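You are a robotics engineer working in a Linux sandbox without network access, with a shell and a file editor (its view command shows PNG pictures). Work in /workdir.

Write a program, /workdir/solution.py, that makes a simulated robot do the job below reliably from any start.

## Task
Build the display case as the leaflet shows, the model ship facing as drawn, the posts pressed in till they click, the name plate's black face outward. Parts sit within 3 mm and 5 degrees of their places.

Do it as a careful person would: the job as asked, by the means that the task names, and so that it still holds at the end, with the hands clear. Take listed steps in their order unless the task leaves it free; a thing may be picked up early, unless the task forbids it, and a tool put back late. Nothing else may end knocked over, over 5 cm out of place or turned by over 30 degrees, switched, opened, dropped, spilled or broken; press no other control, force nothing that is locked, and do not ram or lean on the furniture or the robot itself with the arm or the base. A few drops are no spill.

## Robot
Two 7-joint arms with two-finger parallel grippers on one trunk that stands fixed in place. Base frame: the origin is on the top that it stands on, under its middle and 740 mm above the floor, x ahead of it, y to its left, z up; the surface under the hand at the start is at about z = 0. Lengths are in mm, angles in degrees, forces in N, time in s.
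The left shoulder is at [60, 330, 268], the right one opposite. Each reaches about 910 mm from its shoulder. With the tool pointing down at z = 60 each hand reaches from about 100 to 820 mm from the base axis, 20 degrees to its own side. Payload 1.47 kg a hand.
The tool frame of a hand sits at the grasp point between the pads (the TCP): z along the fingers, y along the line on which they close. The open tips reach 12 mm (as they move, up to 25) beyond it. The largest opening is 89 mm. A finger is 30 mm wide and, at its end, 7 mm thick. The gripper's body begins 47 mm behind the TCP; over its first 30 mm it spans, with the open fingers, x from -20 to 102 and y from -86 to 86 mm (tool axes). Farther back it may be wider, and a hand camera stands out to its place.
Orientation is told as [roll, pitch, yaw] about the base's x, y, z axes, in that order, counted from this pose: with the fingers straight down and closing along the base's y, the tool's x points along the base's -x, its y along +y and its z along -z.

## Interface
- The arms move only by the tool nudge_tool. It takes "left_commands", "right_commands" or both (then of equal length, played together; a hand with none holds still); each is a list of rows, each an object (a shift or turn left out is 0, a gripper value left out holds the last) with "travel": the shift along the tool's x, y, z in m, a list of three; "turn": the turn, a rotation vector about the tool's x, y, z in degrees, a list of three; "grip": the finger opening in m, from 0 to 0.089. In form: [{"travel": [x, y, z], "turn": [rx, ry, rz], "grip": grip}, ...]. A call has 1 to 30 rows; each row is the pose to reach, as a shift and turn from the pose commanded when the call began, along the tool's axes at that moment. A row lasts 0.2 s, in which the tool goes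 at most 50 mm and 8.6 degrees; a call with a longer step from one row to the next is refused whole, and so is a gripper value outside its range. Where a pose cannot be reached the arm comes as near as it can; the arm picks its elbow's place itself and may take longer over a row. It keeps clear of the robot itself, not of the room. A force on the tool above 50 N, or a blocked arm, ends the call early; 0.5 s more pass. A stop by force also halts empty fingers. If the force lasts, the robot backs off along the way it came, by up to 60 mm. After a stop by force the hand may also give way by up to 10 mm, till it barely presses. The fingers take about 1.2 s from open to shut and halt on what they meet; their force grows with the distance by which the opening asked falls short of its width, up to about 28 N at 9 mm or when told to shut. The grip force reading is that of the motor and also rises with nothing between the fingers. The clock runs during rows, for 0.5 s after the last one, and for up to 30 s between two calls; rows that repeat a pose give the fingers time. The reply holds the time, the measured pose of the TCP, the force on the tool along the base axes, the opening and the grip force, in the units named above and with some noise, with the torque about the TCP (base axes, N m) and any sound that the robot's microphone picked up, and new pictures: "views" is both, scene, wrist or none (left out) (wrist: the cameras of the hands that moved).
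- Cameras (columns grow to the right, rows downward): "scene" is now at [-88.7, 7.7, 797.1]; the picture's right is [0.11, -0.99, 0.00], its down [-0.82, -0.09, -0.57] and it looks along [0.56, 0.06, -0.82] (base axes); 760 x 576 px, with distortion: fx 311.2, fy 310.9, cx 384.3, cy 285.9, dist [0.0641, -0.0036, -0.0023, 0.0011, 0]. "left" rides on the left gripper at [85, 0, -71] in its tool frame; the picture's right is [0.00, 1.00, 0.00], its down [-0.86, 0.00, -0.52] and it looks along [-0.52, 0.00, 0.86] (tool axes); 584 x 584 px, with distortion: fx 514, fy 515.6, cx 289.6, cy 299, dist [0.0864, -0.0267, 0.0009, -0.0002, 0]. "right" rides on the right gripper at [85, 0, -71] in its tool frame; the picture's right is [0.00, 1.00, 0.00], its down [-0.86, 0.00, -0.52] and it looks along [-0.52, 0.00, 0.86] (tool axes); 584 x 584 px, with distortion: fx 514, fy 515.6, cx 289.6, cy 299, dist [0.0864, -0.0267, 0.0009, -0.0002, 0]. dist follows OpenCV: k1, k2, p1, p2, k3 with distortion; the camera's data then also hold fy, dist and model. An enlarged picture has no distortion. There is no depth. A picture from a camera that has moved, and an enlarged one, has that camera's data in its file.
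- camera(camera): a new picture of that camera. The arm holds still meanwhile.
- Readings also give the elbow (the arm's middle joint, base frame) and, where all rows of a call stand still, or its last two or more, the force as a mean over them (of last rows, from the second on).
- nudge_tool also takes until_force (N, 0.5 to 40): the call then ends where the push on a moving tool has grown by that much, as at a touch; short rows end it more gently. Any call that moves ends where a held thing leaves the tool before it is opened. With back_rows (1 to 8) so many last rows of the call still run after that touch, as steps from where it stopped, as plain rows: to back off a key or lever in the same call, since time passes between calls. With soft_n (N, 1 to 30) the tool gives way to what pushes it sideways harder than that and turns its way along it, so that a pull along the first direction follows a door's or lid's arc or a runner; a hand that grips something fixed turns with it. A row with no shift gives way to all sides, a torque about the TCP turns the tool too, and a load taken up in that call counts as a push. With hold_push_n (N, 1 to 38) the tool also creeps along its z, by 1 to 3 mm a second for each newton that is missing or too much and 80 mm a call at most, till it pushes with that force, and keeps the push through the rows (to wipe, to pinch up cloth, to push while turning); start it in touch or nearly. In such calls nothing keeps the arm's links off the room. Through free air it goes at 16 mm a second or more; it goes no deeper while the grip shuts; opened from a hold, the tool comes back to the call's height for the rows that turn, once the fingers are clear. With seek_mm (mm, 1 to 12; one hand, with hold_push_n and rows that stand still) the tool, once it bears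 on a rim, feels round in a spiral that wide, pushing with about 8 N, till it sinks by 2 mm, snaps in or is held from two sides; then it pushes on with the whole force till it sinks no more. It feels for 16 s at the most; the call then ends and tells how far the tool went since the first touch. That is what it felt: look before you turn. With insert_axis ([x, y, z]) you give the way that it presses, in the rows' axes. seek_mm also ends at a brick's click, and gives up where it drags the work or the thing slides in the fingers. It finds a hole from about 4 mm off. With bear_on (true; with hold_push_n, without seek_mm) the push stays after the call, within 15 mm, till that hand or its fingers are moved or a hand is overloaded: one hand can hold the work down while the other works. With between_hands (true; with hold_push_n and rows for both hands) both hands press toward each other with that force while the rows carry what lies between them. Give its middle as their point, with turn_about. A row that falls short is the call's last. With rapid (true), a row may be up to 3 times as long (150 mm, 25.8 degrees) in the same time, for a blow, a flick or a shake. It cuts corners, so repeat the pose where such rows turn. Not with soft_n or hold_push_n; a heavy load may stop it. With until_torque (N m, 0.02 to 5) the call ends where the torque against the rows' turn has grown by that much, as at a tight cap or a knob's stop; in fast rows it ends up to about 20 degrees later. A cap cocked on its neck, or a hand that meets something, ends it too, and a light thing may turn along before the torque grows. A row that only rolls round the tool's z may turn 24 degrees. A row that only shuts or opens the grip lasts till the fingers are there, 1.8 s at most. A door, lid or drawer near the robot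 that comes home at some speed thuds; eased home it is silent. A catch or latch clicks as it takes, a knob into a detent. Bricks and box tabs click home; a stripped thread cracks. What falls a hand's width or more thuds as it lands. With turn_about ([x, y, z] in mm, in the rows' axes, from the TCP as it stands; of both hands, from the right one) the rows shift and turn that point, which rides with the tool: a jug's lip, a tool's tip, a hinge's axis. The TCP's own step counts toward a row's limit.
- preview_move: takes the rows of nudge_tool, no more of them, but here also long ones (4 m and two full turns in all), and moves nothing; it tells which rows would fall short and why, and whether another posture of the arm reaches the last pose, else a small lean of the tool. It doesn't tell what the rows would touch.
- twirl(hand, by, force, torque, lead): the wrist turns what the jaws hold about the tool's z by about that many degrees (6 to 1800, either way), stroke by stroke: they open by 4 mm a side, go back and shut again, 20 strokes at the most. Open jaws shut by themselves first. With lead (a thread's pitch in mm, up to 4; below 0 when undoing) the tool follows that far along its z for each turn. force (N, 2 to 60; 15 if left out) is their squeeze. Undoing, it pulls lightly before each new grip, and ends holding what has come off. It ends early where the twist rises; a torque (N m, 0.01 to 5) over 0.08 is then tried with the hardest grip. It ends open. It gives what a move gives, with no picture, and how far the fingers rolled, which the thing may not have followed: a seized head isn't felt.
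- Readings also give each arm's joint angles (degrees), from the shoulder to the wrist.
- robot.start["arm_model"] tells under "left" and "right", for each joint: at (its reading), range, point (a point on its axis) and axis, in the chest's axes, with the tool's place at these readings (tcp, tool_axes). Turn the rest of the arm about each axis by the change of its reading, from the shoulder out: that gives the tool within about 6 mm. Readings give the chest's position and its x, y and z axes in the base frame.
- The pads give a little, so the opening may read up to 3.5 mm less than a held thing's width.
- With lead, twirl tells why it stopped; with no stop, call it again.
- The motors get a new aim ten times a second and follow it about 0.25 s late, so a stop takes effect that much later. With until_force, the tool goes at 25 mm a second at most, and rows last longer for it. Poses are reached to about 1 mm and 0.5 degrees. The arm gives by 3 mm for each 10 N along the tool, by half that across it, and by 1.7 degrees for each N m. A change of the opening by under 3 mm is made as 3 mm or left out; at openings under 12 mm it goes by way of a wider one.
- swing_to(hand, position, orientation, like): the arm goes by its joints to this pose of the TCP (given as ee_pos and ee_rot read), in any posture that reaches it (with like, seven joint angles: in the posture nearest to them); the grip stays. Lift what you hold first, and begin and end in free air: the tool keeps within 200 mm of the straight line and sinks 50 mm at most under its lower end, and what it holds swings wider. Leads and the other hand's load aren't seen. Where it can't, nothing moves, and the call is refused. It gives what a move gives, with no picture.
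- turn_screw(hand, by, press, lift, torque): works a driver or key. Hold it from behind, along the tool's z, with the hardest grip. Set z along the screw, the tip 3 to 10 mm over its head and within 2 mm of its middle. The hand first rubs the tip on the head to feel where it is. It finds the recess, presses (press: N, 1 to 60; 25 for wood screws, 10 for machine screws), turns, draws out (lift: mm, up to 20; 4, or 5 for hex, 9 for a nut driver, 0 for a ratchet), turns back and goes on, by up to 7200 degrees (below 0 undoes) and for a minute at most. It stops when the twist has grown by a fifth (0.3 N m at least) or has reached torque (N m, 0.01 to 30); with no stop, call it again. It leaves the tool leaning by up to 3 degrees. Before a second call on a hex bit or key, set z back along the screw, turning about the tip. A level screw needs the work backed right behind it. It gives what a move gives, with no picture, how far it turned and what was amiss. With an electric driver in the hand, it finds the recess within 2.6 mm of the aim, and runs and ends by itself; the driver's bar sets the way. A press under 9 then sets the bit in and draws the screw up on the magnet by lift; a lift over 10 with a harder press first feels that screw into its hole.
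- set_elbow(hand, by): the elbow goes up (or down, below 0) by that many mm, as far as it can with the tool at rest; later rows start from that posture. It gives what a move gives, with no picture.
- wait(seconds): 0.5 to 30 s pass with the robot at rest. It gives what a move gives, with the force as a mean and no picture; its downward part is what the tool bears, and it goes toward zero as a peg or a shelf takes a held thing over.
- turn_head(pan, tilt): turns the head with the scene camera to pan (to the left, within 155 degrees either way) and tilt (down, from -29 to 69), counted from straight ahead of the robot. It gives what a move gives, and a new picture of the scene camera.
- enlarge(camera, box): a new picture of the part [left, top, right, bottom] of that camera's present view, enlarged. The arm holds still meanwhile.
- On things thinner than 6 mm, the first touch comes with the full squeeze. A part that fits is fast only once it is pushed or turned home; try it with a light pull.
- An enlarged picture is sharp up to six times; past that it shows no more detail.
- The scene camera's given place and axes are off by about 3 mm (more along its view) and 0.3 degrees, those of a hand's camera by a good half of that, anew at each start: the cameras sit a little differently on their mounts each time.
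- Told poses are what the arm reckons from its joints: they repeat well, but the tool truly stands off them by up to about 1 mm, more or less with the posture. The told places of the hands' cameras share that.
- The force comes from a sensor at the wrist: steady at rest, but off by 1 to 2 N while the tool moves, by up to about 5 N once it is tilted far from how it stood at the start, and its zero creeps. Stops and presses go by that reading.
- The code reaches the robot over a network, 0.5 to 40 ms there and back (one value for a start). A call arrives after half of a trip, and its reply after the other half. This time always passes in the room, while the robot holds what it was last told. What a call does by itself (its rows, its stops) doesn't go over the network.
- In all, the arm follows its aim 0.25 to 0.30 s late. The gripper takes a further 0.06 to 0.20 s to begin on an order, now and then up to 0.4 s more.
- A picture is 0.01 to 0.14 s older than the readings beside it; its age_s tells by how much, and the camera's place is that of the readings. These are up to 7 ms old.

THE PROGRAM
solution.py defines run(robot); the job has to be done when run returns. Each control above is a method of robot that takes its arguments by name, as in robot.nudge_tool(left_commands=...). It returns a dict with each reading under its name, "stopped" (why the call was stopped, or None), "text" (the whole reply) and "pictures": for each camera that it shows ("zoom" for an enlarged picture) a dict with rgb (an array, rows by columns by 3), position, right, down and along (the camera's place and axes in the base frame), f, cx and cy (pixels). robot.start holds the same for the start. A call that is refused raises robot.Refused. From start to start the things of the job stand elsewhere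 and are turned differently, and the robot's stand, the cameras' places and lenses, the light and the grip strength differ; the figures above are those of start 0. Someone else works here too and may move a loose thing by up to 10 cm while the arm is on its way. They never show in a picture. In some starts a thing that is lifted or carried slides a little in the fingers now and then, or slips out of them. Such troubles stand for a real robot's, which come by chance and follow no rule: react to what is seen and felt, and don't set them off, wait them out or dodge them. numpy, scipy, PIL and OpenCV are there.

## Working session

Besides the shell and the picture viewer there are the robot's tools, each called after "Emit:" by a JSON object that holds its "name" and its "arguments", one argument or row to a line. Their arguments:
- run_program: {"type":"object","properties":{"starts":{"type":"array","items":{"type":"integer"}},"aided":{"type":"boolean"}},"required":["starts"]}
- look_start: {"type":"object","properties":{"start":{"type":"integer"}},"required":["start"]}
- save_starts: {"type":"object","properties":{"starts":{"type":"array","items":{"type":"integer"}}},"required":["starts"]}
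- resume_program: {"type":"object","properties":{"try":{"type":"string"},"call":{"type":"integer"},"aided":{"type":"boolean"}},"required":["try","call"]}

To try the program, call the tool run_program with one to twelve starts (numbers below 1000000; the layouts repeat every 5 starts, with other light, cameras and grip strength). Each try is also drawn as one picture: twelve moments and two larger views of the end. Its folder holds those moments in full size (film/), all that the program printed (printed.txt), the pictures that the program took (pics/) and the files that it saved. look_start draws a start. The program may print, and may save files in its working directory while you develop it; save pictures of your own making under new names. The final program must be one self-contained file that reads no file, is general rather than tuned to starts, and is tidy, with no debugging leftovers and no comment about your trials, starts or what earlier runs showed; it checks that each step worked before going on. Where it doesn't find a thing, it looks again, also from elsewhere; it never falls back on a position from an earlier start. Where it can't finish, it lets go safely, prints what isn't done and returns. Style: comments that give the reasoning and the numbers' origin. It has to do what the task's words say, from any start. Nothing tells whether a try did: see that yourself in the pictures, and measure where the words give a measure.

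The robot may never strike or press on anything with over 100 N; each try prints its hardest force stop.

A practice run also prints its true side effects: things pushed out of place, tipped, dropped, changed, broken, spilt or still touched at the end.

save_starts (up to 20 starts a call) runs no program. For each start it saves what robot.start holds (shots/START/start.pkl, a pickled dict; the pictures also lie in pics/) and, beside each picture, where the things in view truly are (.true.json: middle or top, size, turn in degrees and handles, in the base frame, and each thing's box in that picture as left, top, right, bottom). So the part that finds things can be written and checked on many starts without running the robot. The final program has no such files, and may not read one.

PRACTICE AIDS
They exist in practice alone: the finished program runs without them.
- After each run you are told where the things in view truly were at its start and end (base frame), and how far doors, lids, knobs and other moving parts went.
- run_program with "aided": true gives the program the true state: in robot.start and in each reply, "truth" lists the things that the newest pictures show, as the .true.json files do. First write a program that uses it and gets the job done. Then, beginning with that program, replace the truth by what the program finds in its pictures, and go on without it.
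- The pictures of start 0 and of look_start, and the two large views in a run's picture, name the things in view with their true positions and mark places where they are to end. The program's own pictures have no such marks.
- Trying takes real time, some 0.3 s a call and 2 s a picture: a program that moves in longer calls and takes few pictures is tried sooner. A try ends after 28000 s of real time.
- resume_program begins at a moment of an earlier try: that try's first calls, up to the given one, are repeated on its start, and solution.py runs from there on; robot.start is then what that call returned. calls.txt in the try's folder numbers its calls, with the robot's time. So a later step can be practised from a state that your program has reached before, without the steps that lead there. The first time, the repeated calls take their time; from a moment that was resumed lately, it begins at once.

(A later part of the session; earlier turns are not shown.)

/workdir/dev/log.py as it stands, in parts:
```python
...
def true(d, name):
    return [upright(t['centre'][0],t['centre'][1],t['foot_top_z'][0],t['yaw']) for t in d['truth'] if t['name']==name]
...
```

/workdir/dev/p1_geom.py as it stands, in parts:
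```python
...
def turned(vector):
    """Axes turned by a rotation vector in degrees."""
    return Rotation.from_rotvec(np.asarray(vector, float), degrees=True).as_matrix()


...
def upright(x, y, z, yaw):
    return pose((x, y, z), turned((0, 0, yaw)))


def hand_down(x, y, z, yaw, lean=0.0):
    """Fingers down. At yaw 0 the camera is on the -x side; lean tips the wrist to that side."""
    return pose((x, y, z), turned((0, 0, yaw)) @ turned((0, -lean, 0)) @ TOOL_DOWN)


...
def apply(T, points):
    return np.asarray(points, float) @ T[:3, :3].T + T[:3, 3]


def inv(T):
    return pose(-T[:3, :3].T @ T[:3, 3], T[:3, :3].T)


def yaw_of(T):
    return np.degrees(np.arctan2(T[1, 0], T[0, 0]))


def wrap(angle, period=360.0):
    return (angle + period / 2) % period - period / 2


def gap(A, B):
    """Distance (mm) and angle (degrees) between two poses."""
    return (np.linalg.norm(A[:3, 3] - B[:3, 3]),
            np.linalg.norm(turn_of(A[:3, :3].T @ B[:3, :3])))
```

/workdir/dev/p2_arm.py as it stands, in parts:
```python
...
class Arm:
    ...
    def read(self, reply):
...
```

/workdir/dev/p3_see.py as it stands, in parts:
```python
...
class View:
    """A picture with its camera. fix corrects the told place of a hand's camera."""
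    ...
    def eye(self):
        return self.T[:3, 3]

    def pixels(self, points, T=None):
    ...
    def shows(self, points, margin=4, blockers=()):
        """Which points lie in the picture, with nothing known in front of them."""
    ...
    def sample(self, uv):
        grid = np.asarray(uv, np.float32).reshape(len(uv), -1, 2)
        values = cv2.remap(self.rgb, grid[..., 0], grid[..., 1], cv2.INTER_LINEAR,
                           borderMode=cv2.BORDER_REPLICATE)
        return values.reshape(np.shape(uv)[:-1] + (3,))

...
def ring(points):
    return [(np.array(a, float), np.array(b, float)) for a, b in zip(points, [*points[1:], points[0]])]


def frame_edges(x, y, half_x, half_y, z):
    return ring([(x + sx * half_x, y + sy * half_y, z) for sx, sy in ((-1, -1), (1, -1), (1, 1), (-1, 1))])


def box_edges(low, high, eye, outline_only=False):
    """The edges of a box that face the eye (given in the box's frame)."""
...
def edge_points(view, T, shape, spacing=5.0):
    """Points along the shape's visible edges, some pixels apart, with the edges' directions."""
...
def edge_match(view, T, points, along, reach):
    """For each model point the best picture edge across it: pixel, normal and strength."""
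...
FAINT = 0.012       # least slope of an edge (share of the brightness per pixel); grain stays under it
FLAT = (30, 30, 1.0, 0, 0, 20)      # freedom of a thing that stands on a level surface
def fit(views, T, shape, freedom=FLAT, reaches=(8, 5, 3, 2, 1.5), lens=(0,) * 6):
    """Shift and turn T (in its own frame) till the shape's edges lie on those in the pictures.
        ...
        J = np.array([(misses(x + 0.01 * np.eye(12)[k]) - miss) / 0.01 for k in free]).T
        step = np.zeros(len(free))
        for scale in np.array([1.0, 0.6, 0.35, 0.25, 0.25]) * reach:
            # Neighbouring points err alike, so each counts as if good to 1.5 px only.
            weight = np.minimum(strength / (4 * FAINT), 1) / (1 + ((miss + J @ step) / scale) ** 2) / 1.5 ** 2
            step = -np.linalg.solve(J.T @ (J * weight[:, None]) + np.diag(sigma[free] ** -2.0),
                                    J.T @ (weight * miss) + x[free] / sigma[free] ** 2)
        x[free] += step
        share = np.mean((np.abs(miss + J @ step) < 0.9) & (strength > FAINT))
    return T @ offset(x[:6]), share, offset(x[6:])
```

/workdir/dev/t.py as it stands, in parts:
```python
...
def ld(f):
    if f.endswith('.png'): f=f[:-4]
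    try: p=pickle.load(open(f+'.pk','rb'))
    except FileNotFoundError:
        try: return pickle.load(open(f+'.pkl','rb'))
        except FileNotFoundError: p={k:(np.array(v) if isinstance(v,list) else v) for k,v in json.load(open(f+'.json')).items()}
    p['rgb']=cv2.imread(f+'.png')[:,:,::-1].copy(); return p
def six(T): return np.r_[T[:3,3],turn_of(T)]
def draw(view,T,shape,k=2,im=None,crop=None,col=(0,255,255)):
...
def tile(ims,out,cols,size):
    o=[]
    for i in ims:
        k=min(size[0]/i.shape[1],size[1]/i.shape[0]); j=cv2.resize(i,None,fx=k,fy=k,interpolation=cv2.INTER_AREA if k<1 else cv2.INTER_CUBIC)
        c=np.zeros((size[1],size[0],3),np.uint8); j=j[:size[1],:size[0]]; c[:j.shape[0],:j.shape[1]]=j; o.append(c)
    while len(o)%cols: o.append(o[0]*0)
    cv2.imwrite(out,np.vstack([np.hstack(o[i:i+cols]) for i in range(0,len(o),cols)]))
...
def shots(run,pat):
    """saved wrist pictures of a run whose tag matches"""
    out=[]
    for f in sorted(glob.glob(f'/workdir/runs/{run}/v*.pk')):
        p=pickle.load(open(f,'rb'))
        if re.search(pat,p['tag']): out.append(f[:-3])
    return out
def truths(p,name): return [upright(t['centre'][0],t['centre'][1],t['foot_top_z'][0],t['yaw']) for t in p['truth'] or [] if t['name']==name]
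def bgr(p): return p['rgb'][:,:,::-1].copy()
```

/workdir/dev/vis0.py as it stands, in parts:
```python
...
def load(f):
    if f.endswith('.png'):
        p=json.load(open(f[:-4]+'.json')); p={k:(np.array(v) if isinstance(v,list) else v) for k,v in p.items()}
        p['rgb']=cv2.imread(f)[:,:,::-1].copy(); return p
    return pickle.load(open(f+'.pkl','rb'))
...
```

View /tmp/m.png

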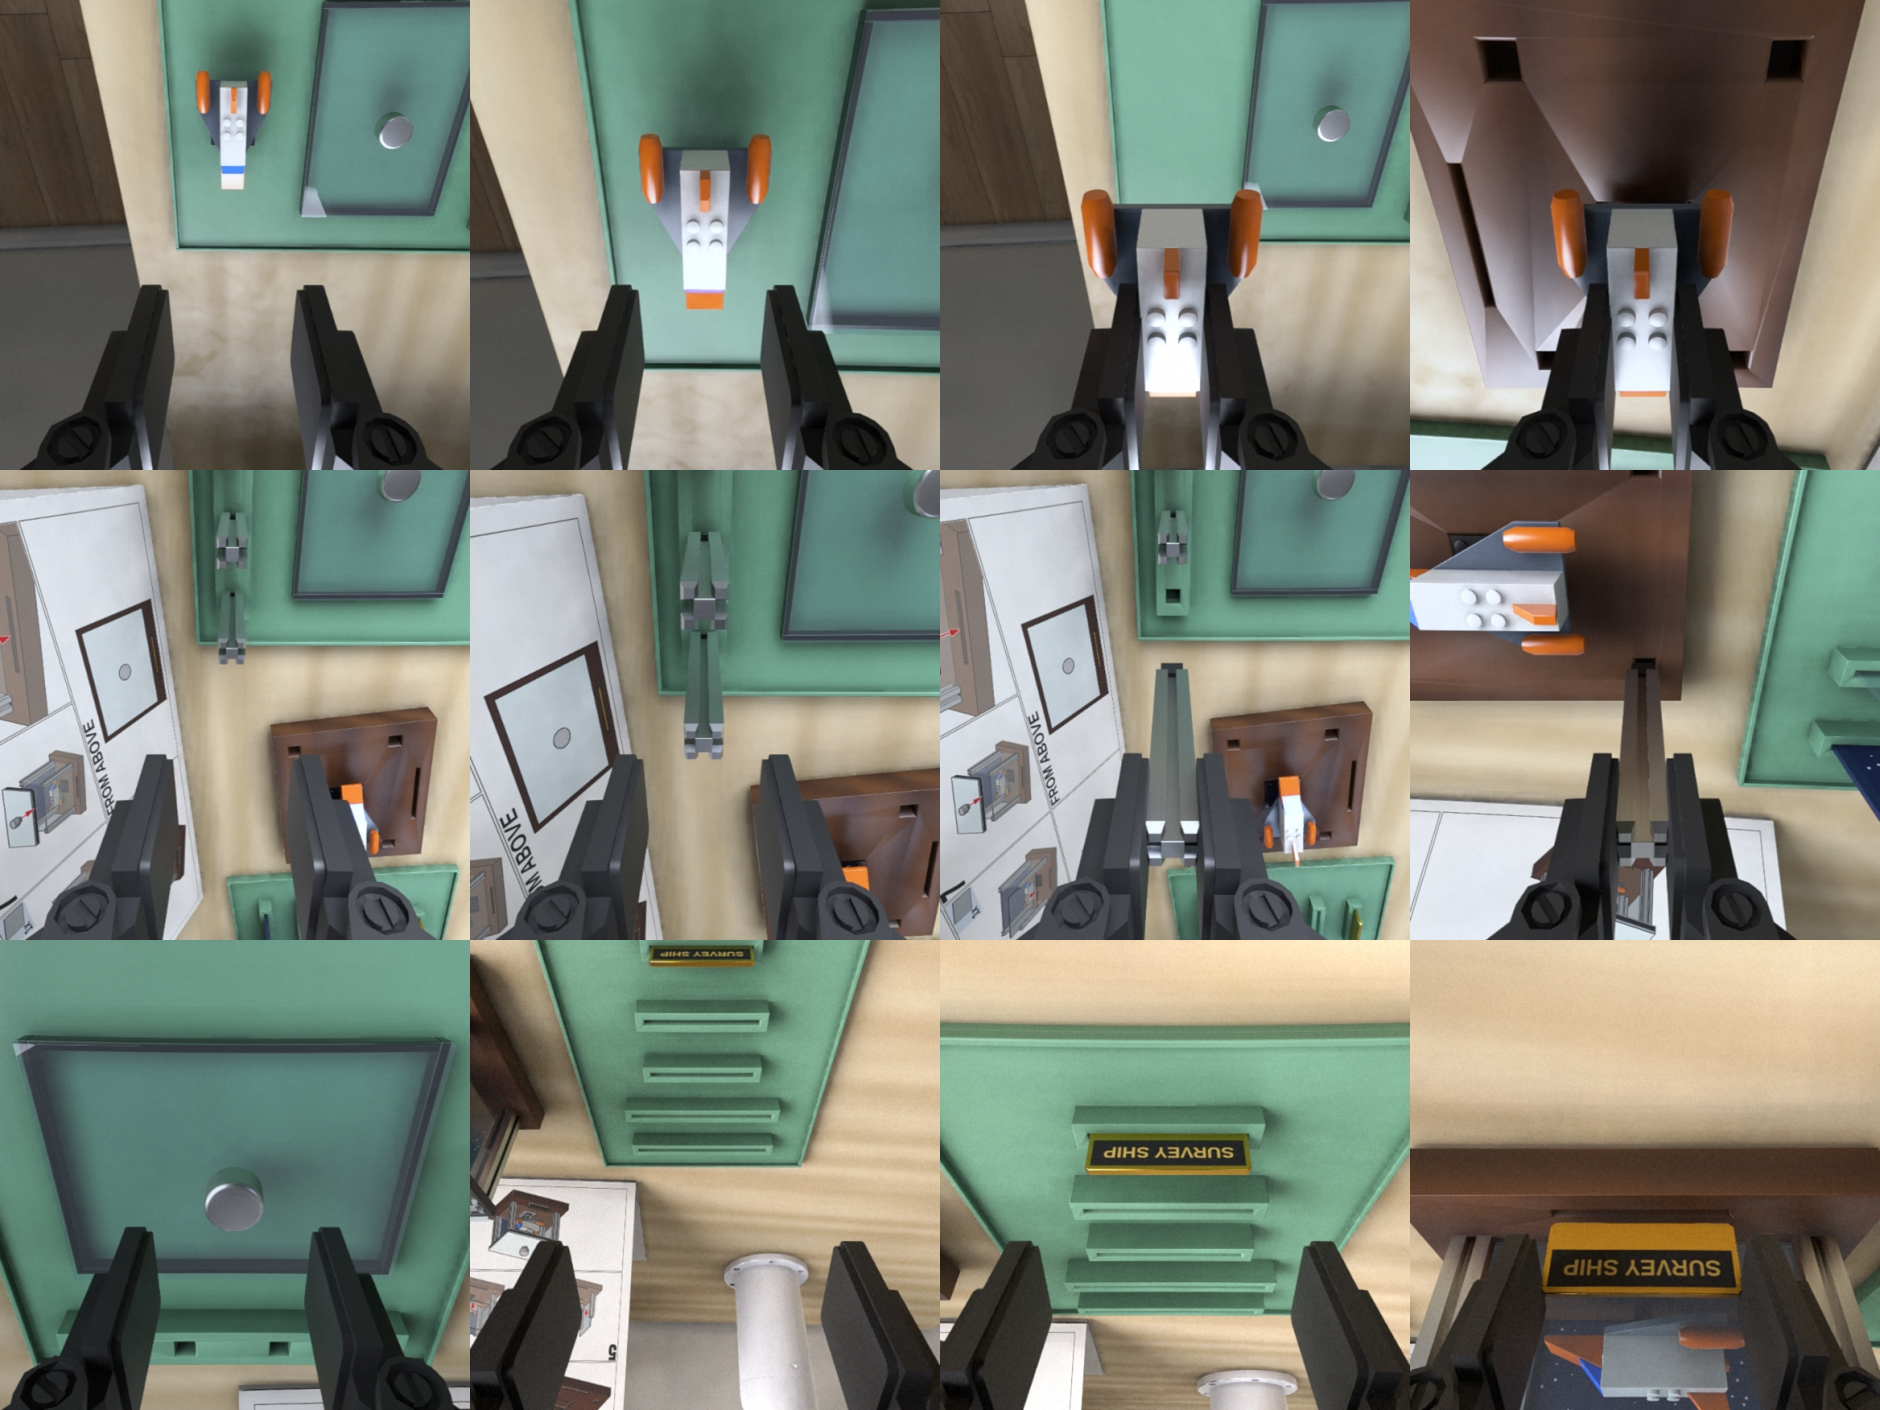

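```bash
cd /workdir; cat > dev/p4_parts.py <<'E'
# ---------------------------------------------------------------- the kit
# Sizes are in mm, measured on the kit's parts in pictures from several sides. Each part's frame
# lies in the middle of its foot, x along its length. A shape takes the eye's place in that frame
# and gives the edges to be seen from there and the boxes of the part that may hide them.

def boxed(half_x, half_y, low, high, x=0.0, y=0.0):
    return (x - half_x, y - half_y, low), (x + half_x, y + half_y, high)


def line(*points):
    return ring(points)[:-1]


def mirrored(edges):
    return edges + [(a * (1, -1, 1), b * (1, -1, 1)) for a, b in edges]


HOLES = [(-62, 49), (62, 49), (-62, -35), (62, -35)]        # in the plinth; its front is at -y
RACK_HOLES = [(x, 112) for x in (-72, -24, 24, 72)]         # in the post tray
RACKS = [(85, 64.5, 21), (42, 64.5, 21), (-1, 44.5, 21), (-44, 44.5, 21), (-87, 36, 17)]   # y, half length, top


def plinth(eye):
    return box_edges(*boxed(80, 67, 0, 22), eye), []


def plinth_marks(eye):
    """The slot and the holes, which tell the plinth's front from its back."""
    holes = [edge for x, y in HOLES for edge in frame_edges(x, y, 5.5, 5.5, 22)]
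    return frame_edges(0, -56, 31, 2.3, 22) + holes, []


def tray(eye, half_x, half_y, racks):
    edges = box_edges(*boxed(half_x, half_y, 0, 8), eye, outline_only=True)
    for rack in racks:
        edges += box_edges(*rack, eye)
    return edges, racks


def post_tray(eye):
    return tray(eye, 110, 140, [boxed(86, 12, 5, 20, y=112)])


def pane_tray(eye):
    return tray(eye, 100, 125, [boxed(half, 7, 5, top, y=y) for y, half, top in RACKS])


def ship(eye):
    edges = mirrored(line((-32, 8, 28), (-32, 8, 47), (16, 8, 47), (25.6, 8, 37), (40, 8, 30))    # hull, nose
                     + line((-15, 24, 28), (16, 8, 28)))                                        # wing
    edges += [line((x, -8, z), (x, 8, z))[0] for x, z in ((-32, 47), (16, 47), (25.6, 37), (40, 30))]
    edges += line((-32, -14, 28), (-32, 14, 28)) + frame_edges(0, 0, 16, 16, 5)
    for y in (-19.3, 19.3):         # the outline of a round engine shifts with the eye
        aside = np.cross((1, 0, 0), eye - (0, y, 32))
        aside *= 4 / np.linalg.norm(aside)
        edges += [((-32, y, 32) + s * aside, (-20, y, 32) + s * aside) for s in (-1, 1)]
    solids = [boxed(24, 8, 25, 47, x=-8), boxed(4.8, 8, 25, 37, x=20.8), boxed(12, 8, 27, 30, x=28),
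              boxed(8.5, 24, 25, 28, x=-23.5), boxed(5, 20, 25, 28, x=-10), boxed(6, 14, 25, 28, x=1),
              boxed(5, 2, 47, 59, x=-28)]
    return edges, solids


def post(eye):
    edges = frame_edges(0, 0, 3, 3, 104) + box_edges(*boxed(5, 5, 0, 13), eye, outline_only=True)
    for x in (-5.5, 5.5):
        for y in (-5.5, 5.5):
            edges += frame_edges(x, y, 1.5, 1.5, 104)
    edges += [e for e in box_edges(*boxed(7, 7, 12, 104), eye, outline_only=True) if min(e[0][2], e[1][2]) < 104]
    return edges, [boxed(7, 7, 12, 104)]


def lid(eye):
    return box_edges(*boxed(73, 53, 0, 9), eye, outline_only=True), [boxed(11, 11, 9, 30)]


def plate(eye):
    return box_edges(*boxed(30, 1.5, 0, 24), eye, outline_only=True), []


def backdrop(eye):
    return box_edges(*boxed(58.5, 1.5, 0, 90), eye, outline_only=True), []


def fingers(T, width):
    """Boxes round the two fingers. Their tips swing forward as they close, by 13 mm in all."""
    tip = np.interp(width, (25, 40, 62, 70, 89), (25.1, 24.3, 20.7, 18.7, 12.6))
    return [(T, *boxed(16, thick / 2, -100, tip - back, y=side * (width / 2 + thick / 2 - 0.5)))
            for side in (-1, 1) for thick, back in ((10, -1), (19, 19), (60, 50))]
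E
cat >> dev/t.py <<'E'
def wv(f):
    p=ld(f); return p,View(p,p['fix'],fingers(p['T'],p['w']))
def near(p,name,to=None):
    ts=truths(p,name); to=p['T'][:3,3] if to is None else to
    return min(ts,key=lambda T:np.linalg.norm(T[:2,3]-to[:2])) if ts else None
E
cat > /tmp/a.py <<'E'
exec(open('/workdir/dev/t.py').read())
ims=[]
for pat,k,name,shape,fr in (('pick model',0,'model ship',ship,FLAT),('pick model',1,'model ship',ship,FLAT),('hover model',0,'model ship',ship,(3,.5,3,.3,3,.3)),('pick corner',0,'post tray',post_tray,FLAT),('gripped corner',1,'corner post',post,(3,.5,3,.3,1,.3)),('pick case',1,'case lid',lid,FLAT),('pick narrow',0,'pane tray',pane_tray,FLAT),('pick name',1,'pane tray',pane_tray,FLAT),('hover name',1,'name plate',plate,(1,3,3,3,.5,.5))):
    p,v=wv(shots('011_start10',pat)[k]); T0=near(p,name)
    T,s,_=fit([v],T0,shape,fr,(4,3,2,1.5)); print(name,six(inv(T0)@T),round(s,2))
    im=draw(v,T,shape,crop=None)
    m=np.zeros((584,584),bool); g=np.stack(np.meshgrid(np.arange(584),np.arange(584)),-1).reshape(-1,2)
    d=np.c_[(g-v.centre)/v.f,np.ones(len(g))]; r=(d[:,:2]**2).sum(1,keepdims=True); d[:,:2]/=1+v.dist[0]*r*.9
    m=~v.shows(apply(v.T,d*300),margin=-9).reshape(584,584)
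    c,_=cv2.findContours(cv2.resize(m.astype(np.uint8),None,fx=2,fy=2),cv2.RETR_LIST,cv2.CHAIN_APPROX_SIMPLE); cv2.drawContours(im,c,-1,(255,0,255),1)
    if shape in(ship,post): im=im[200:1100,130:1030] if k or 'hover' in pat else im[100:550,350:800]
    ims.append(im)
tile(ims,'/tmp/m.png',3,(620,620))
E
python3 /tmp/a.py
```

```text
model ship [-0.62  0.45  0.2   0.    0.   -0.35] 0.84
model ship [-0.44  0.49  0.55  0.    0.   -0.33] 0.79
model ship [-1.08  0.36  0.49 -0.13  0.16 -0.1 ] 0.48
post tray [ 0.58  0.36 -0.48  0.    0.   -0.4 ] 0.86
corner post [0.37 0.7  0.57 0.21 0.03 0.04] 0.72
case lid [-0.51  0.74  0.16  0.    0.   -0.34] 0.84
pane tray [ 0.75 -0.5   0.38  0.    0.    0.09] 0.85
pane tray [-0.11  0.06 -0.13  0.    0.    0.1 ] 0.83
name plate [ 0.71  0.06  0.04  0.62  0.27 -0.14] 1.0
```

View /tmp/m.png

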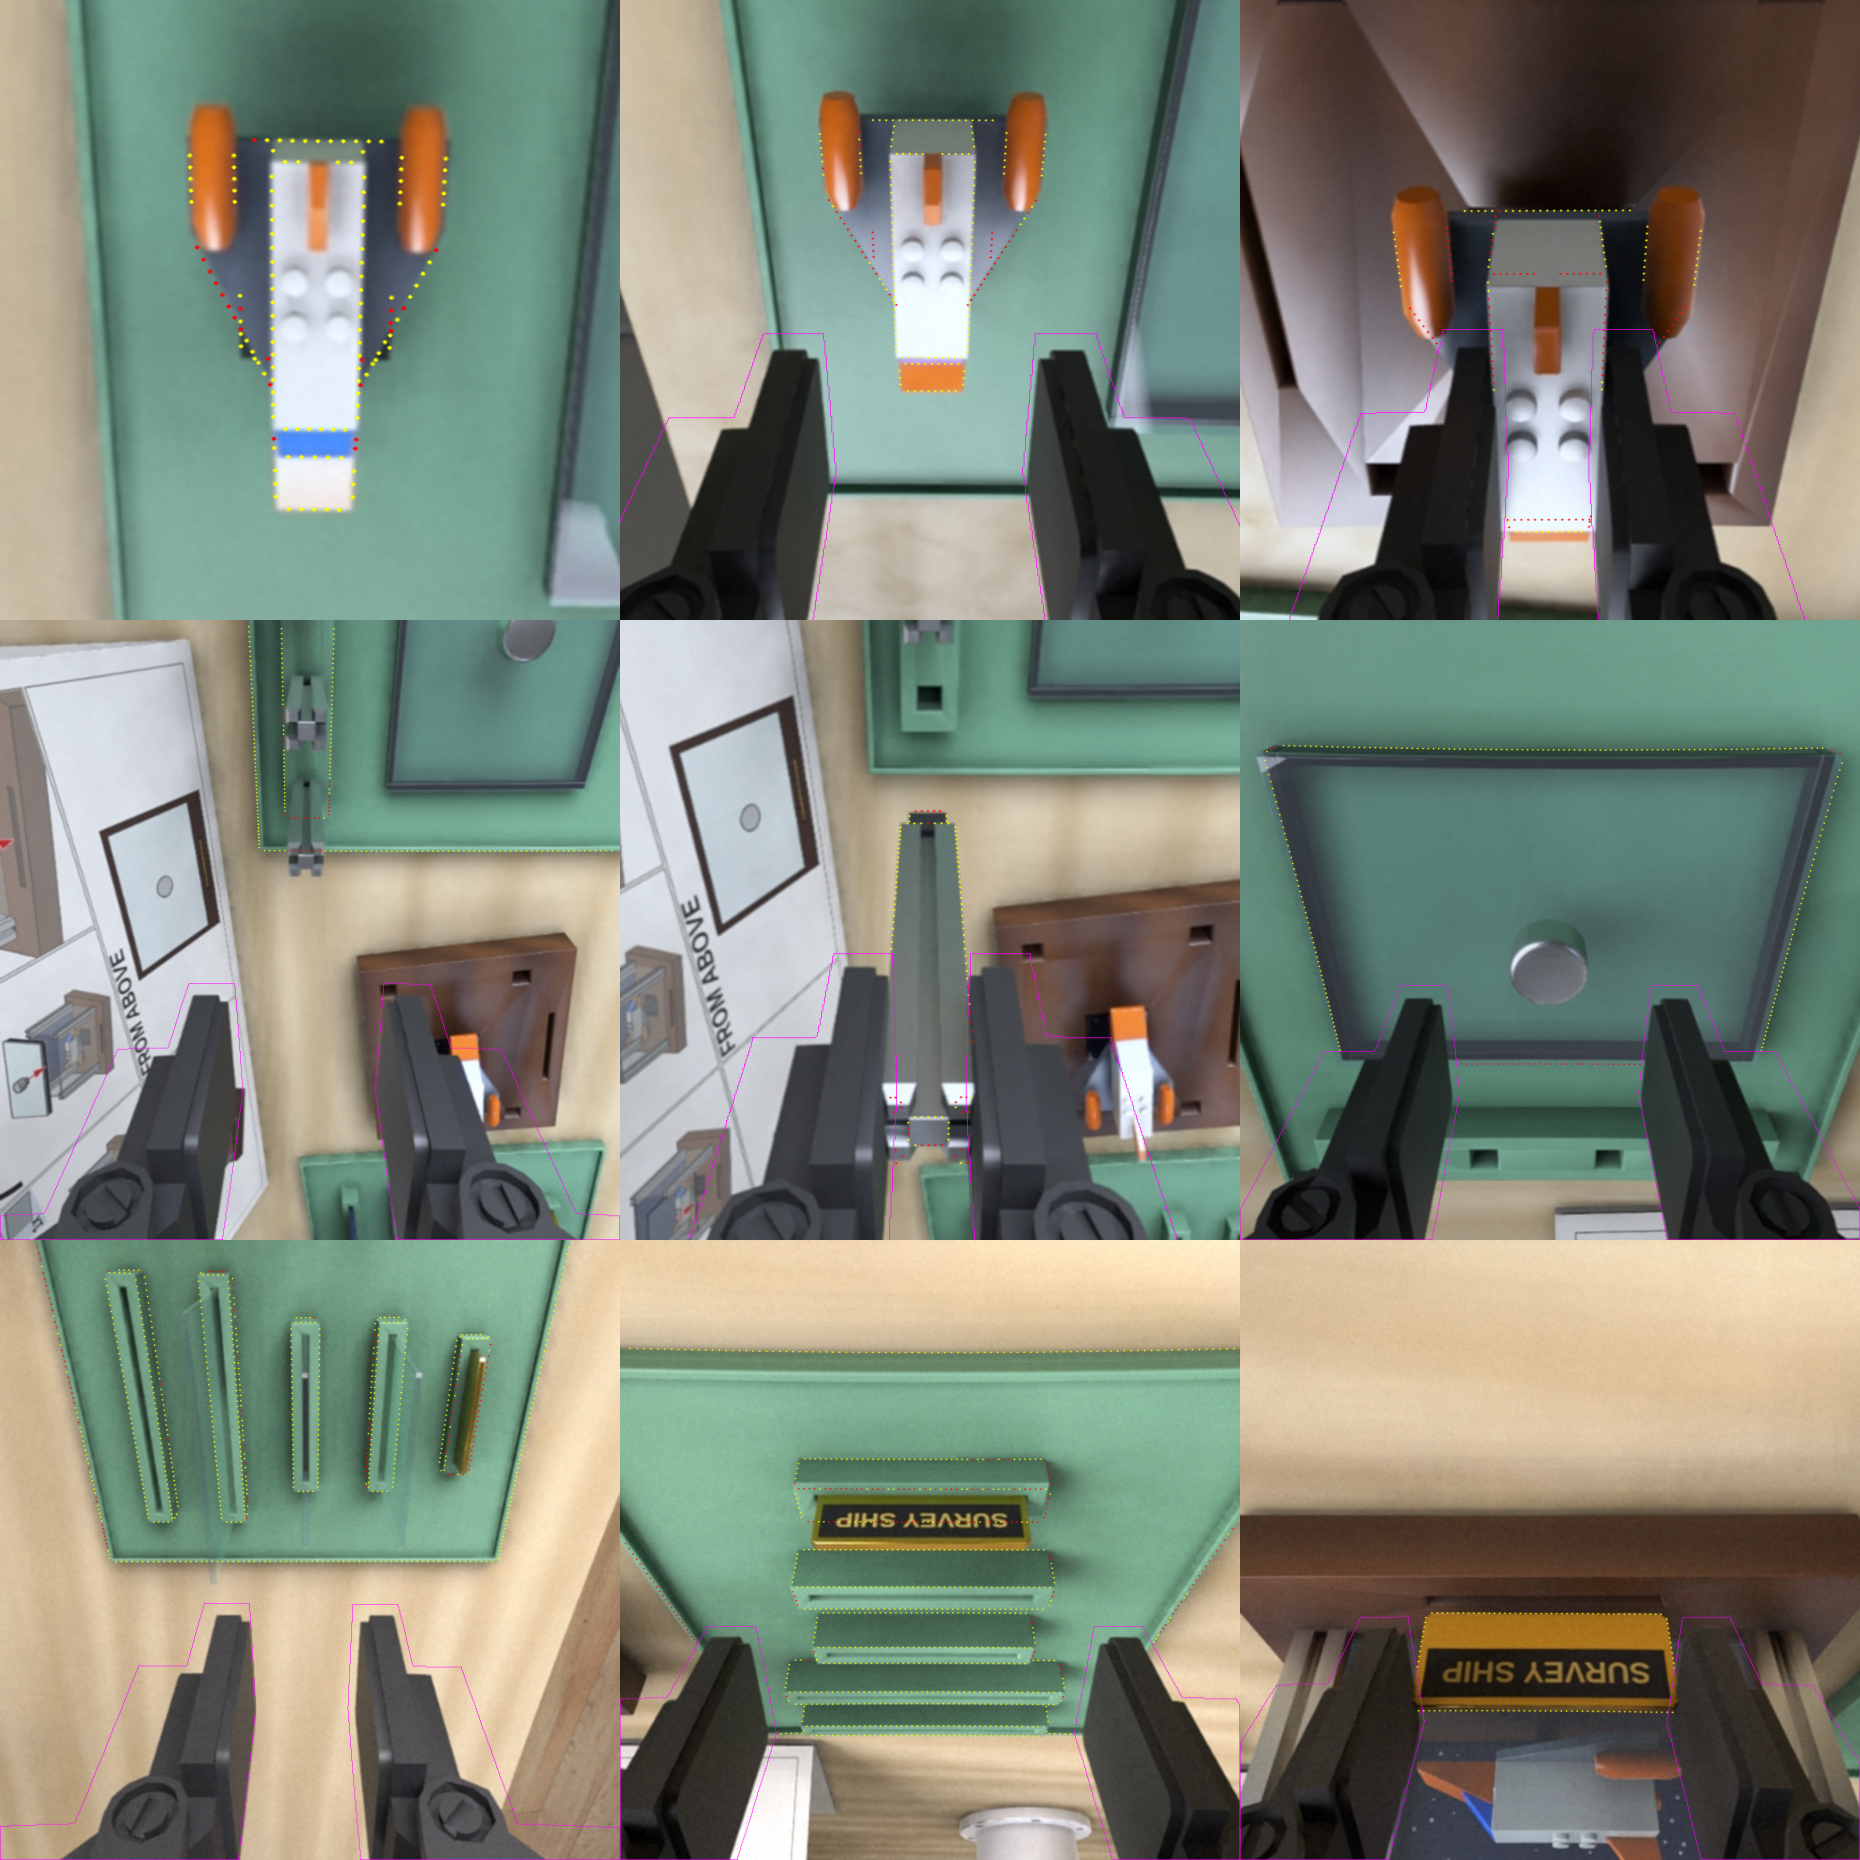

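```bash
cd /workdir; cat >> dev/t.py <<'E'
def survey(items,shape,reach=2.0,minn=3):
    """per model edge: least-squares shift across it, over many (view,T)"""
    acc={}
    for view,T in items:
        edges,sol=shape(apply(inv(T),view.eye))
        for a,b in edges:
            pts,al=edge_points(view,T,lambda e:([(a,b)],sol))
            if len(pts)<2: continue
            uv,n,s=edge_match(view,T,pts,al,reach); p=view.pixels(apply(T,pts)); m=((uv-p)*n).sum(1)
            g=np.array([((view.pixels(apply(T,pts+e*.1))-p)*n).sum(1).mean()/.1 for e in np.eye(3)])
            acc.setdefault(tuple(np.round(np.r_[a,b],1)),[]).append((g,np.median(m),np.median(s)))
    for k,l in sorted(acc.items()):
        if len(l)<minn: continue
        G=np.array([x[0] for x in l]); m=np.array([x[1] for x in l]); w=np.ones(len(m))
        for i in range(5):
            d=np.linalg.solve(G.T@(G*w[:,None])+np.eye(3)*.3,G.T@(w*m)); r=m-G@d; w=1/(1+(r/.5)**2)
        print(' '.join('%g'%x for x in k[:3]),'|',' '.join('%g'%x for x in k[3:]),' n',len(l),'d',d.round(1),'r %.1f s %.3f'%(np.median(np.abs(r)),np.median([x[2] for x in l])))
RUNS=['011_start%d'%i for i in range(5,11)]+['010_start%d'%i for i in (1,2,3,4)]
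E
cat > /tmp/a.py <<'E'
exec(open('/workdir/dev/t.py').read())
def collect(pat,name,shape,fr=FLAT):
    it=[];ds=[]
    for r in RUNS:
        for f in shots(r,pat):
            p,v=wv(f); T0=near(p,name)
            if T0 is None: continue
            T,s,_=fit([v],T0,shape,fr,(3,2,1.5,1.5)); it.append((v,T)); ds.append(np.r_[six(inv(T0)@T),s])
    ds=np.array(ds); print(name,len(ds),'mean',ds.mean(0),'sd',ds.std(0),'min share',ds[:,6].min().round(2)); return it
F0=(30,30,0,0,0,20)
it=collect('pick (star|narrow|wide|name)','pane tray',pane_tray,F0); survey(it,lambda e:(lambda r:([x for x in r[0] if x[0][2]==x[1][2] and (x[0][2]>5 or x[0][2]==0) and (abs(x[0][0])>70 or x[0][1]>30 or x[0][1]<-70)],r[1]))(pane_tray(e)),minn=6)
it=collect('pick corner','post tray',post_tray,F0); survey(it,post_tray,minn=6)
it=collect('pick case','case lid',lid,F0); survey(it,lid)
E
python3 /tmp/a.py
```

```text
pane tray 58 mean [-0.16 -0.15  0.    0.    0.   -0.1   0.81] sd [0.64 0.59 0.   0.   0.   0.25 0.05] min share 0.67
-100 -125 8 | -100 125 8  n 34 d [ 0.  -0.   0.1] r 0.3 s 0.065
-100 -125 8 | 100 -125 8  n 29 d [-0.  -0.2  0.7] r 0.3 s 0.062
-100 125 8 | 100 125 8  n 53 d [-0.   0.1  0.3] r 0.6 s 0.069
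-64.5 35 21 | -64.5 49 21  n 52 d [ 0.  -0.  -0.3] r 0.1 s 0.136
-64.5 35 21 | 64.5 35 21  n 58 d [-0.   0.1 -0.2] r 0.1 s 0.144
-64.5 49 21 | 64.5 49 21  n 58 d [ 0. -0. -0.] r 0.1 s 0.146
-64.5 78 21 | -64.5 92 21  n 50 d [ 0.  -0.  -0.2] r 0.2 s 0.162
-64.5 78 21 | 64.5 78 21  n 58 d [-0.   0.1 -0.1] r 0.1 s 0.178
-64.5 92 21 | 64.5 92 21  n 55 d [ 0.   0.1 -0.2] r 0.2 s 0.092
-36 -94 17 | -36 -80 17  n 43 d [-0.1 -0.  -1.4] r 0.2 s 0.058
-36 -94 17 | 36 -94 17  n 34 d [ 0.  -0.1 -0.2] r 0.9 s 0.019
-36 -80 17 | 36 -80 17  n 51 d [ 0.   0.2 -0.7] r 0.5 s 0.168
36 -94 17 | 36 -80 17  n 42 d [-0.2 -0.  -0.3] r 0.5 s 0.040
64.5 35 21 | 64.5 49 21  n 53 d [ 0.  -0.   0.2] r 0.4 s 0.063
64.5 78 21 | 64.5 92 21  n 49 d [ 0.  -0.   0.1] r 0.3 s 0.064
100 -125 8 | 100 125 8  n 34 d [ 0.6  0.  -0.4] r 0.5 s 0.077
post tray 70 mean [-0.06  0.18  0.    0.    0.    0.03  0.84] sd [0.78 0.81 0.   0.   0.   0.3  0.09] min share 0.37
-110 -140 8 | -110 140 8  n 63 d [ 0.  -0.   0.1] r 0.1 s 0.082
-110 -140 8 | 110 -140 8  n 6 d [-0.   0.7 -0.3] r 0.3 s 0.253
-110 140 0 | 110 140 0  n 6 d [ 0.  -0.1 -0. ] r 0.0 s 0.109
-110 140 8 | 110 140 8  n 64 d [ 0.  -0.3  1.2] r 0.1 s 0.068
-86 100 5 | -86 100 20  n 20 d [ 0.1 -0.1 -0. ] r 0.3 s 0.059
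-86 100 5 | 86 100 5  n 32 d [-0.  -0.   0.1] r 0.0 s 0.110
-86 100 20 | -86 124 20  n 67 d [-0.1 -0.  -0.5] r 0.2 s 0.132
-86 100 20 | 86 100 20  n 70 d [-0.   0.  -0.3] r 0.1 s 0.093
-86 124 5 | 86 124 5  n 6 d [0.  0.1 0. ] r 0.1 s 0.054
-86 124 20 | 86 124 20  n 70 d [-0.  -0.  -0.1] r 0.1 s 0.109
86 100 5 | 86 100 20  n 20 d [-0.3 -0.2 -0. ] r 0.3 s 0.071
86 100 5 | 86 124 5  n 16 d [ 0.  -0.   0.4] r 0.7 s 0.051
86 100 20 | 86 124 20  n 48 d [ 0.1 -0.   0. ] r 0.4 s 0.060
86 124 5 | 86 124 20  n 8 d [-0.3  0.1  0. ] r 0.5 s 0.099
110 -140 0 | 110 140 0  n 8 d [-0.1 -0.  -0.1] r 0.1 s 0.083
110 -140 8 | 110 140 8  n 27 d [ 0.  -0.   0.1] r 0.3 s 0.067
case lid 10 mean [-0.18  0.35  0.    0.    0.   -0.08  0.8 ] sd [0.58 0.39 0.   0.   0.   0.28 0.11] min share 0.66
-73 -53 0 | -73 -53 9  n 5 d [0.1 0.3 0. ] r 0.5 s 0.087
-73 -53 0 | 73 -53 0  n 10 d [-0.   0.  -0.1] r 0.0 s 0.135
-73 -53 9 | -73 53 9  n 10 d [ 0.1 -0.   0.3] r 0.2 s 0.067
-73 53 9 | 73 53 9  n 10 d [-0.  -0.9  0.6] r 0.3 s 0.025
73 -53 0 | 73 -53 9  n 5 d [ 0.2 -0.3 -0. ] r 0.2 s 0.218
73 -53 9 | 73 53 9  n 10 d [-0.1 -0.   0.2] r 0.1 s 0.144
```

```bash
cd /workdir; sed -i 's/(-87, 36, 17)/(-87, 36, 15)/; s/boxed(half_x, half_y, 0, 8)/boxed(half_x, half_y, 0, 9)/' dev/p4_parts.py
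python3 - <<'E'
s=open('/workdir/dev/p3_see.py').read().rstrip()+'''


def rectangles(view, half_x, half_y, z, middle, radius, count=4):
    """Likely poses (foot at height 0) of a level rectangle at height z, within radius of middle.

    The picture is redrawn as seen from above; for each turn the edges along the four sides of
    the rectangle are summed at all places at once."""
    span = radius + np.hypot(half_x, half_y)
    cell = max(span / 250, min(half_y / 8, 2.0))
    n = int(span / cell)
    steps = np.arange(-n, n + 1) * cell
    x, y = np.meshgrid(steps, steps)
    points = np.stack([x + middle[0], y + middle[1], np.full_like(x, z)], -1)
    shown = cv2.erode(view.shows(points).astype(np.float32), np.ones((3, 3)))
    plan = cv2.GaussianBlur(np.log(view.sample(view.pixels(points)) + 20), (0, 0), 0.8)
    found = []
    for yaw in np.arange(0, 90, 2.5):
        M = cv2.getRotationMatrix2D((n, n), float(yaw), 1)
        known, level = (cv2.warpAffine(a, M, x.shape) for a in (shown, plan))
        dx, dy = (np.sqrt(cv2.transform(cv2.Sobel(level, -1, *d) ** 2, np.ones((1, 3)) / 3)) / 8
                  for d in ((1, 0), (0, 1)))
        # Edges count up to a slope of 0.05 a cell, so that a long faint one outweighs a short bright one.
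        across_x = cv2.dilate(np.clip((dx - dy) / 0.05, 0, 1) * known, np.ones((1, 3)))
        across_y = cv2.dilate(np.clip((dy - dx) / 0.05, 0, 1) * known, np.ones((3, 1)))
        for a, b, quarter in ((half_x, half_y, 0), (half_y, half_x, 90)):
            a, b = round(a / cell), round(b / cell)

            def round_the_sides(of_x, of_y):
                of_x, of_y = cv2.blur(of_x, (1, 2 * b + 1)), cv2.blur(of_y, (2 * a + 1, 1))
                return (np.roll(of_x, a, 1) + np.roll(of_x, -a, 1) + np.roll(of_y, b, 0) + np.roll(of_y, -b, 0))

            score = round_the_sides(across_x, across_y) / (round_the_sides(known, known) + 1)
            score[np.hypot(x, y) > radius] = 0
            for _ in range(2):
                i, j = np.unravel_index(score.argmax(), score.shape)
                place = turned((0, 0, yaw))[:2, :2] @ (steps[j], steps[i]) + middle[:2]
                found.append((score[i, j], upright(*place, 0, yaw + quarter)))
                score[max(i - b // 2, 0):i + b // 2, max(j - b // 2, 0):j + b // 2] = 0
    best = []
    for score, T in sorted(found, key=lambda f: -f[0]):
        if score > 0 and len(best) < count and all(
                gap(T, B)[0] > 5 * cell or abs(wrap(yaw_of(T) - yaw_of(B), 180)) > 9 for B in best):
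            best.append(T)
    return best
'''
open('/workdir/dev/p3_see.py','w').write(s)
E
cat > /tmp/a.py <<'E'
exec(open('/workdir/dev/t.py').read())
K={'plinth':(plinth,80,67,22),'post tray':(post_tray,110,140,9),'pane tray':(pane_tray,100,125,9)}
for r in RUNS:
  for w in ('scene','scenez'):
    try: p=ld(f'/workdir/runs/{r}/{w}')
    except: continue
    v=View(p); out=[]
    for name,(sh,hx,hy,z) in K.items():
        t0=time.time(); Ts=rectangles(v,hx,hy,z,np.array([500,50]),650); t1=time.time()-t0
        tr=truths(p,name)[0]
        res=[fit([v],T@upright(0,0,0,a),sh,(10,10,3,0,0,5),(4,3,2,1.5))[:2] for T in Ts for a in (0,180)]
        ok=[gap(T,tr)[0]<15 and abs(wrap(yaw_of(T)-yaw_of(tr),180 if sh is plinth else 360))<5 for T,s in res]
        good=max([s for (T,s),o in zip(res,ok) if o]+[0]); bad=max([s for (T,s),o in zip(res,ok) if not o]+[0])
        out.append('%s rank %s %.2f/%.2f'%(name,ok.index(True)//2 if any(ok) else None,good,bad))
    print(r,w,' | '.join(out),'%.1fs'%t1)
E
python3 /tmp/a.py
```

```text
011_start5 scene plinth rank 0 0.93/0.58 | post tray rank 0 0.93/0.79 | pane tray rank 0 0.90/0.80 2.4s
011_start5 scenez plinth rank 0 0.98/0.69 | post tray rank 0 0.76/0.65 | pane tray rank 0 0.78/0.64 2.4sTraceback (most recent call last):
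  File "/tmp/a.py", line 10, in <module>
    tr=truths(p,name)[0]
       ~~~~~~~~~~~~~~^^^
IndexError: list index out of range
```

```bash
cd /workdir; python3 - <<'E'
s=open('/workdir/dev/p3_see.py').read()
s=s.replace("share = np.mean((np.abs(miss + J @ step) < 0.9) & (strength > FAINT))","share = np.mean((np.abs(miss + J @ step) < 0.9) * np.clip((strength - FAINT) / (2 * FAINT), 0, 1))")
open('/workdir/dev/p3_see.py','w').write(s)
E
cat >> dev/t.py <<'E'
def start_truth(n):
    out=[]
    for k in (n%5,n%5+5,n%5+10,n%5+15):
        for c in ('scene','left','right'):
            j=json.load(open(f'/workdir/shots/{k}/pics/000_{c}.true.json')); out+=j if isinstance(j,list) else j.get('things',j.get('truth'))
    return {'truth':out}
E
cat > /tmp/a.py <<'E'
exec(open('/workdir/dev/t.py').read())
K={'plinth':(plinth,80,67,22),'post tray':(post_tray,110,140,9),'pane tray':(pane_tray,100,125,9)}
for r in RUNS:
  for w in ('scene','scenez'):
    try: p=ld(f'/workdir/runs/{r}/{w}')
    except: continue
    v=View(p); out=[]
    for name,(sh,hx,hy,z) in K.items():
        t0=time.time(); Ts=rectangles(v,hx,hy,z,np.array([500,50]),650); t1=time.time()-t0
        tr=truths(start_truth(int(r[9:])),name)[0]
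        res=[fit([v],T@upright(0,0,0,a),sh,(10,10,3,0,0,5),(4,3,2,1.5))[:2] for T in Ts for a in (0,180)]
        ok=[gap(T,tr)[0]<15 and abs(wrap(yaw_of(T)-yaw_of(tr),180))<5 for T,s in res]
        fl=[abs(wrap(yaw_of(T)-yaw_of(tr)))>90 for T,s in res]
        g=lambda c: max([s for (T,s),o,f in zip(res,ok,fl) if c(o,f)]+[0])
        out.append('%s rank %s %.2f/%.2f/%.2f'%(name,ok.index(True)//2 if any(ok) else None,g(lambda o,f:o and not f),g(lambda o,f:o and f),g(lambda o,f:not o)))
    print(r,w,' | '.join(out))
E
python3 /tmp/a.py
```

```text
011_start5 scene plinth rank 0 0.93/0.93/0.58 | post tray rank 0 0.93/0.76/0.57 | pane tray rank 0 0.87/0.77/0.46
011_start5 scenez plinth rank 0 0.98/0.98/0.57 | post tray rank 0 0.75/0.51/0.53 | pane tray rank 0 0.74/0.58/0.30
011_start6 scene plinth rank 0 1.00/1.00/0.76 | post tray rank 0 0.85/0.90/0.64 | pane tray rank 0 0.76/0.67/0.59
011_start6 scenez plinth rank 0 0.76/0.76/0.59 | post tray rank 0 0.90/0.71/0.58 | pane tray rank None 0.00/0.00/0.41
011_start7 scene plinth rank 0 0.98/0.98/0.78 | post tray rank 0 0.94/0.79/0.50 | pane tray rank 0 0.79/0.75/0.50
011_start7 scenez plinth rank 0 0.80/0.80/0.54 | post tray rank 0 0.80/0.66/0.41 | pane tray rank 3 0.70/0.71/0.40
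011_start8 scene plinth rank 0 0.98/0.98/0.66 | post tray rank 0 0.89/0.71/0.55 | pane tray rank 0 0.81/0.75/0.43
011_start8 scenez plinth rank 0 0.91/0.91/0.66 | post tray rank 0 0.78/0.65/0.51 | pane tray rank 0 0.77/0.51/0.35
011_start9 scene plinth rank 0 1.00/1.00/0.43 | post tray rank 0 0.93/0.70/0.58 | pane tray rank 0 0.83/0.76/0.48
011_start9 scenez plinth rank 0 1.00/1.00/0.57 | post tray rank 0 0.69/0.54/0.33 | pane tray rank 0 0.75/0.59/0.36
011_start10 scene plinth rank 0 0.99/0.99/0.48 | post tray rank 0 0.95/0.75/0.48 | pane tray rank 0 0.80/0.75/0.44
011_start10 scenez plinth rank 0 0.97/0.97/0.38 | post tray rank 0 0.80/0.60/0.34 | pane tray rank 0 0.74/0.50/0.31
010_start1 scene plinth rank 0 0.89/0.89/0.70 | post tray rank 0 0.82/0.84/0.60 | pane tray rank 0 0.74/0.79/0.58
010_start2 scene plinth rank 0 0.88/0.88/0.66 | post tray rank 0 0.91/0.77/0.60 | pane tray rank 0 0.73/0.74/0.46
010_start3 scene plinth rank 0 0.95/0.95/0.60 | post tray rank 0 0.78/0.60/0.52 | pane tray rank 0 0.78/0.66/0.45
010_start4 scene plinth rank 0 1.00/1.00/0.65 | post tray rank 0 0.91/0.77/0.51 | pane tray rank 0 0.81/0.77/0.50
```

```bash
cd /workdir; cat > /tmp/a.py <<'E'
exec(open('/workdir/dev/t.py').read())
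F0=(30,30,0,0,0,20)
def rich(eye):
    e,s=ship(eye)
    if eye[0]<-32: e+=line((-32,-14,25),(-32,14,25))
    e+=line((-34,-1.5,59.5),(-34,1.5,59.5))+line((-27,-1.5,59.5),(-27,1.5,59.5))
    return e,s
it=[];rel=[]
for r in RUNS:
    fs=shots(r,'pick model')+shots(r,'gripped model')[:1]; pv_=[wv(f) for f in fs]; T0=near(pv_[-2][0],'model ship')
    vs=[v for p,v in pv_]
    T,s,_=fit(vs[:2],T0,ship,(3,3,1,0,0,3),(3,2,1.5,1.5)); it+=[(v,T) for v in vs]; print(r,six(inv(T0)@T),round(s,2),end='; ')
    for f in shots(r,'after model|carry corner|after corner')[:7]:
        p,v=wv(f); P=near(p,'plinth')
        if P is None: continue
        P,s,_=fit([v],P,plinth,F0,(3,2,1.5,1.5))
        S,s,_=fit([v],P@upright(0,7,16,0),ship,(3,3,1,0,0,3),(3,2,1.5,1.5))
        if s>.5: it.append((v,S)); rel.append(six(inv(P)@S))
print(); print(len(rel),np.mean(rel,0),np.std(rel,0))
survey(it,lambda e:(lambda r:([x for x in r[0] if x[1][1]>=0 and not(x[0][0]==-32 and x[1][0]==-20)],r[1]))(rich(e)),reach=2.5,minn=8)
it=[]
def prich(eye):
    e=frame_edges(0,0,3,3,104)+line((5,-4,0),(5,4,0))+line((7,-7,12),(7,7,12))+line((7,3.5,101),(7,7,101))+line((7,3.5,104),(7,7,104))+line((-7,3.5,104),(-7,7,104))+line((7,7,12),(7,7,100))+line((7,1.9,14),(7,1.9,90))
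    return e,[]
for r in RUNS:
    for f in shots(r,'gripped corner')[1::2]:
        p,v=wv(f); v.blockers=[]
        T=p['T']@inv(hand_down(0,0,107,180)); T,s,_=fit([v],T,post,(.5,.5,.5,.3,.3,.3),(3,2,1.5,1.5)); it.append((v,T))
survey(it,prich,reach=4)
p,v=wv(shots('011_start10','gripped corner')[1]); T=it[20][1]
ims=[cv2.resize(bgr(ld(f))[a:a+110,237:347],None,fx=3,fy=3,interpolation=cv2.INTER_CUBIC) for a in (210,405) for f in [shots(r,pt)[1] for r,pt in (('011_start10','gripped corner'),('011_start6','gripped corner'),('011_start7','carry corner'),('011_start8','hover corner'),('011_start9','carry corner'))]]
tile(ims,'/tmp/m.png',5,(330,330))
E
python3 /tmp/a.py
```

```text
011_start5 [ 0.03  1.    0.91  0.    0.   -0.45] 0.73; 011_start6 [-1.24 -0.49  1.33  0.    0.   -0.22] 0.78; 011_start7 [0.22 1.07 0.91 0.   0.   0.47] 0.76; 011_start8 [-0.37  0.17  0.56  0.    0.   -0.04] 0.75; 011_start9 [-0.24  0.73  0.67  0.    0.    0.25] 0.74; 011_start10 [-0.63  0.49  0.72  0.    0.   -0.33] 0.79; 010_start1 [-0.65 -0.65  1.23  0.    0.   -0.12] 0.72; 010_start2 [-0.74 -0.36  0.93  0.    0.    0.43] 0.71; 010_start3 [-0.81  0.14  0.93  0.    0.    0.09] 0.77; 010_start4 [-0.06  0.04  1.3   0.    0.    0.37] 0.47; 
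61 [ 0.2   6.92 16.36  0.    0.   -0.15] [0.4  0.43 0.17 0.   0.   0.32]
-34 -1.5 59.5 | -34 1.5 59.5  n 10 d [-0.2 -0.   0.6] r 0.9 s 0.126
-32 -14 25 | -32 14 25  n 46 d [0.  0.  0.5] r 0.4 s 0.309
-32 -14 28 | -32 14 28  n 86 d [-0.2 -0.   0.4] r 0.3 s 0.203
-32 -8 47 | -32 8 47  n 90 d [-0.1  0.   0.7] r 0.2 s 0.221
-32 8 28 | -32 8 47  n 51 d [-0.1  0.1  0. ] r 0.3 s 0.240
-32 8 47 | 16 8 47  n 91 d [0.  0.1 0.4] r 0.1 s 0.343
-27 -1.5 59.5 | -27 1.5 59.5  n 14 d [-0.2 -0.   0.2] r 0.4 s 0.166
-15 24 28 | 16 8 28  n 86 d [-0.  -0.1 -0.7] r 0.2 s 0.138
16 -16 5 | 16 16 5  n 65 d [ 0.2 -0.   0.2] r 1.0 s 0.164
16 -8 47 | 16 8 47  n 83 d [-0.  -0.   0.6] r 0.2 s 0.173
16 8 47 | 25.6 8 37  n 63 d [-0.1 -0.3 -0.1] r 0.2 s 0.290
16 16 5 | -16 16 5  n 64 d [-0.   0.4 -1.1] r 0.5 s 0.295
25.6 -8 37 | 25.6 8 37  n 78 d [ 0.1 -0.  -0. ] r 0.2 s 0.185
25.6 8 37 | 40 8 30  n 81 d [0. 0. 0.] r 0.2 s 0.299
40 -8 30 | 40 8 30  n 83 d [ 0.1 -0.   0.2] r 0.1 s 0.260
-7 3.5 104 | -7 7 104  n 35 d [ 0.5 -0.  -0.1] r 1.5 s 0.096
-3 -3 104 | 3 -3 104  n 35 d [-0.   0.   0.6] r 0.6 s 0.178
-3 3 104 | -3 -3 104  n 35 d [-0.   0.   0.1] r 0.8 s 0.102
3 -3 104 | 3 3 104  n 35 d [ 0.1 -0.   0.2] r 0.6 s 0.184
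3 3 104 | -3 3 104  n 35 d [ 0.  -0.1  0.4] r 0.7 s 0.211
5 -4 0 | 5 4 0  n 35 d [-0.3 -0.   0.2] r 1.0 s 0.252
7 -7 12 | 7 7 12  n 35 d [ 0.1 -0.   0.1] r 0.8 s 0.142
7 1.9 14 | 7 1.9 90  n 35 d [ 0.2 -0.1 -0. ] r 0.2 s 0.046
7 3.5 101 | 7 7 101  n 35 d [-0.1 -0.   0.1] r 0.7 s 0.176
7 3.5 104 | 7 7 104  n 35 d [ 0.1 -0.   0.1] r 1.0 s 0.019
7 7 12 | 7 7 100  n 35 d [-0.1  0.   0. ] r 0.2 s 0.155
```

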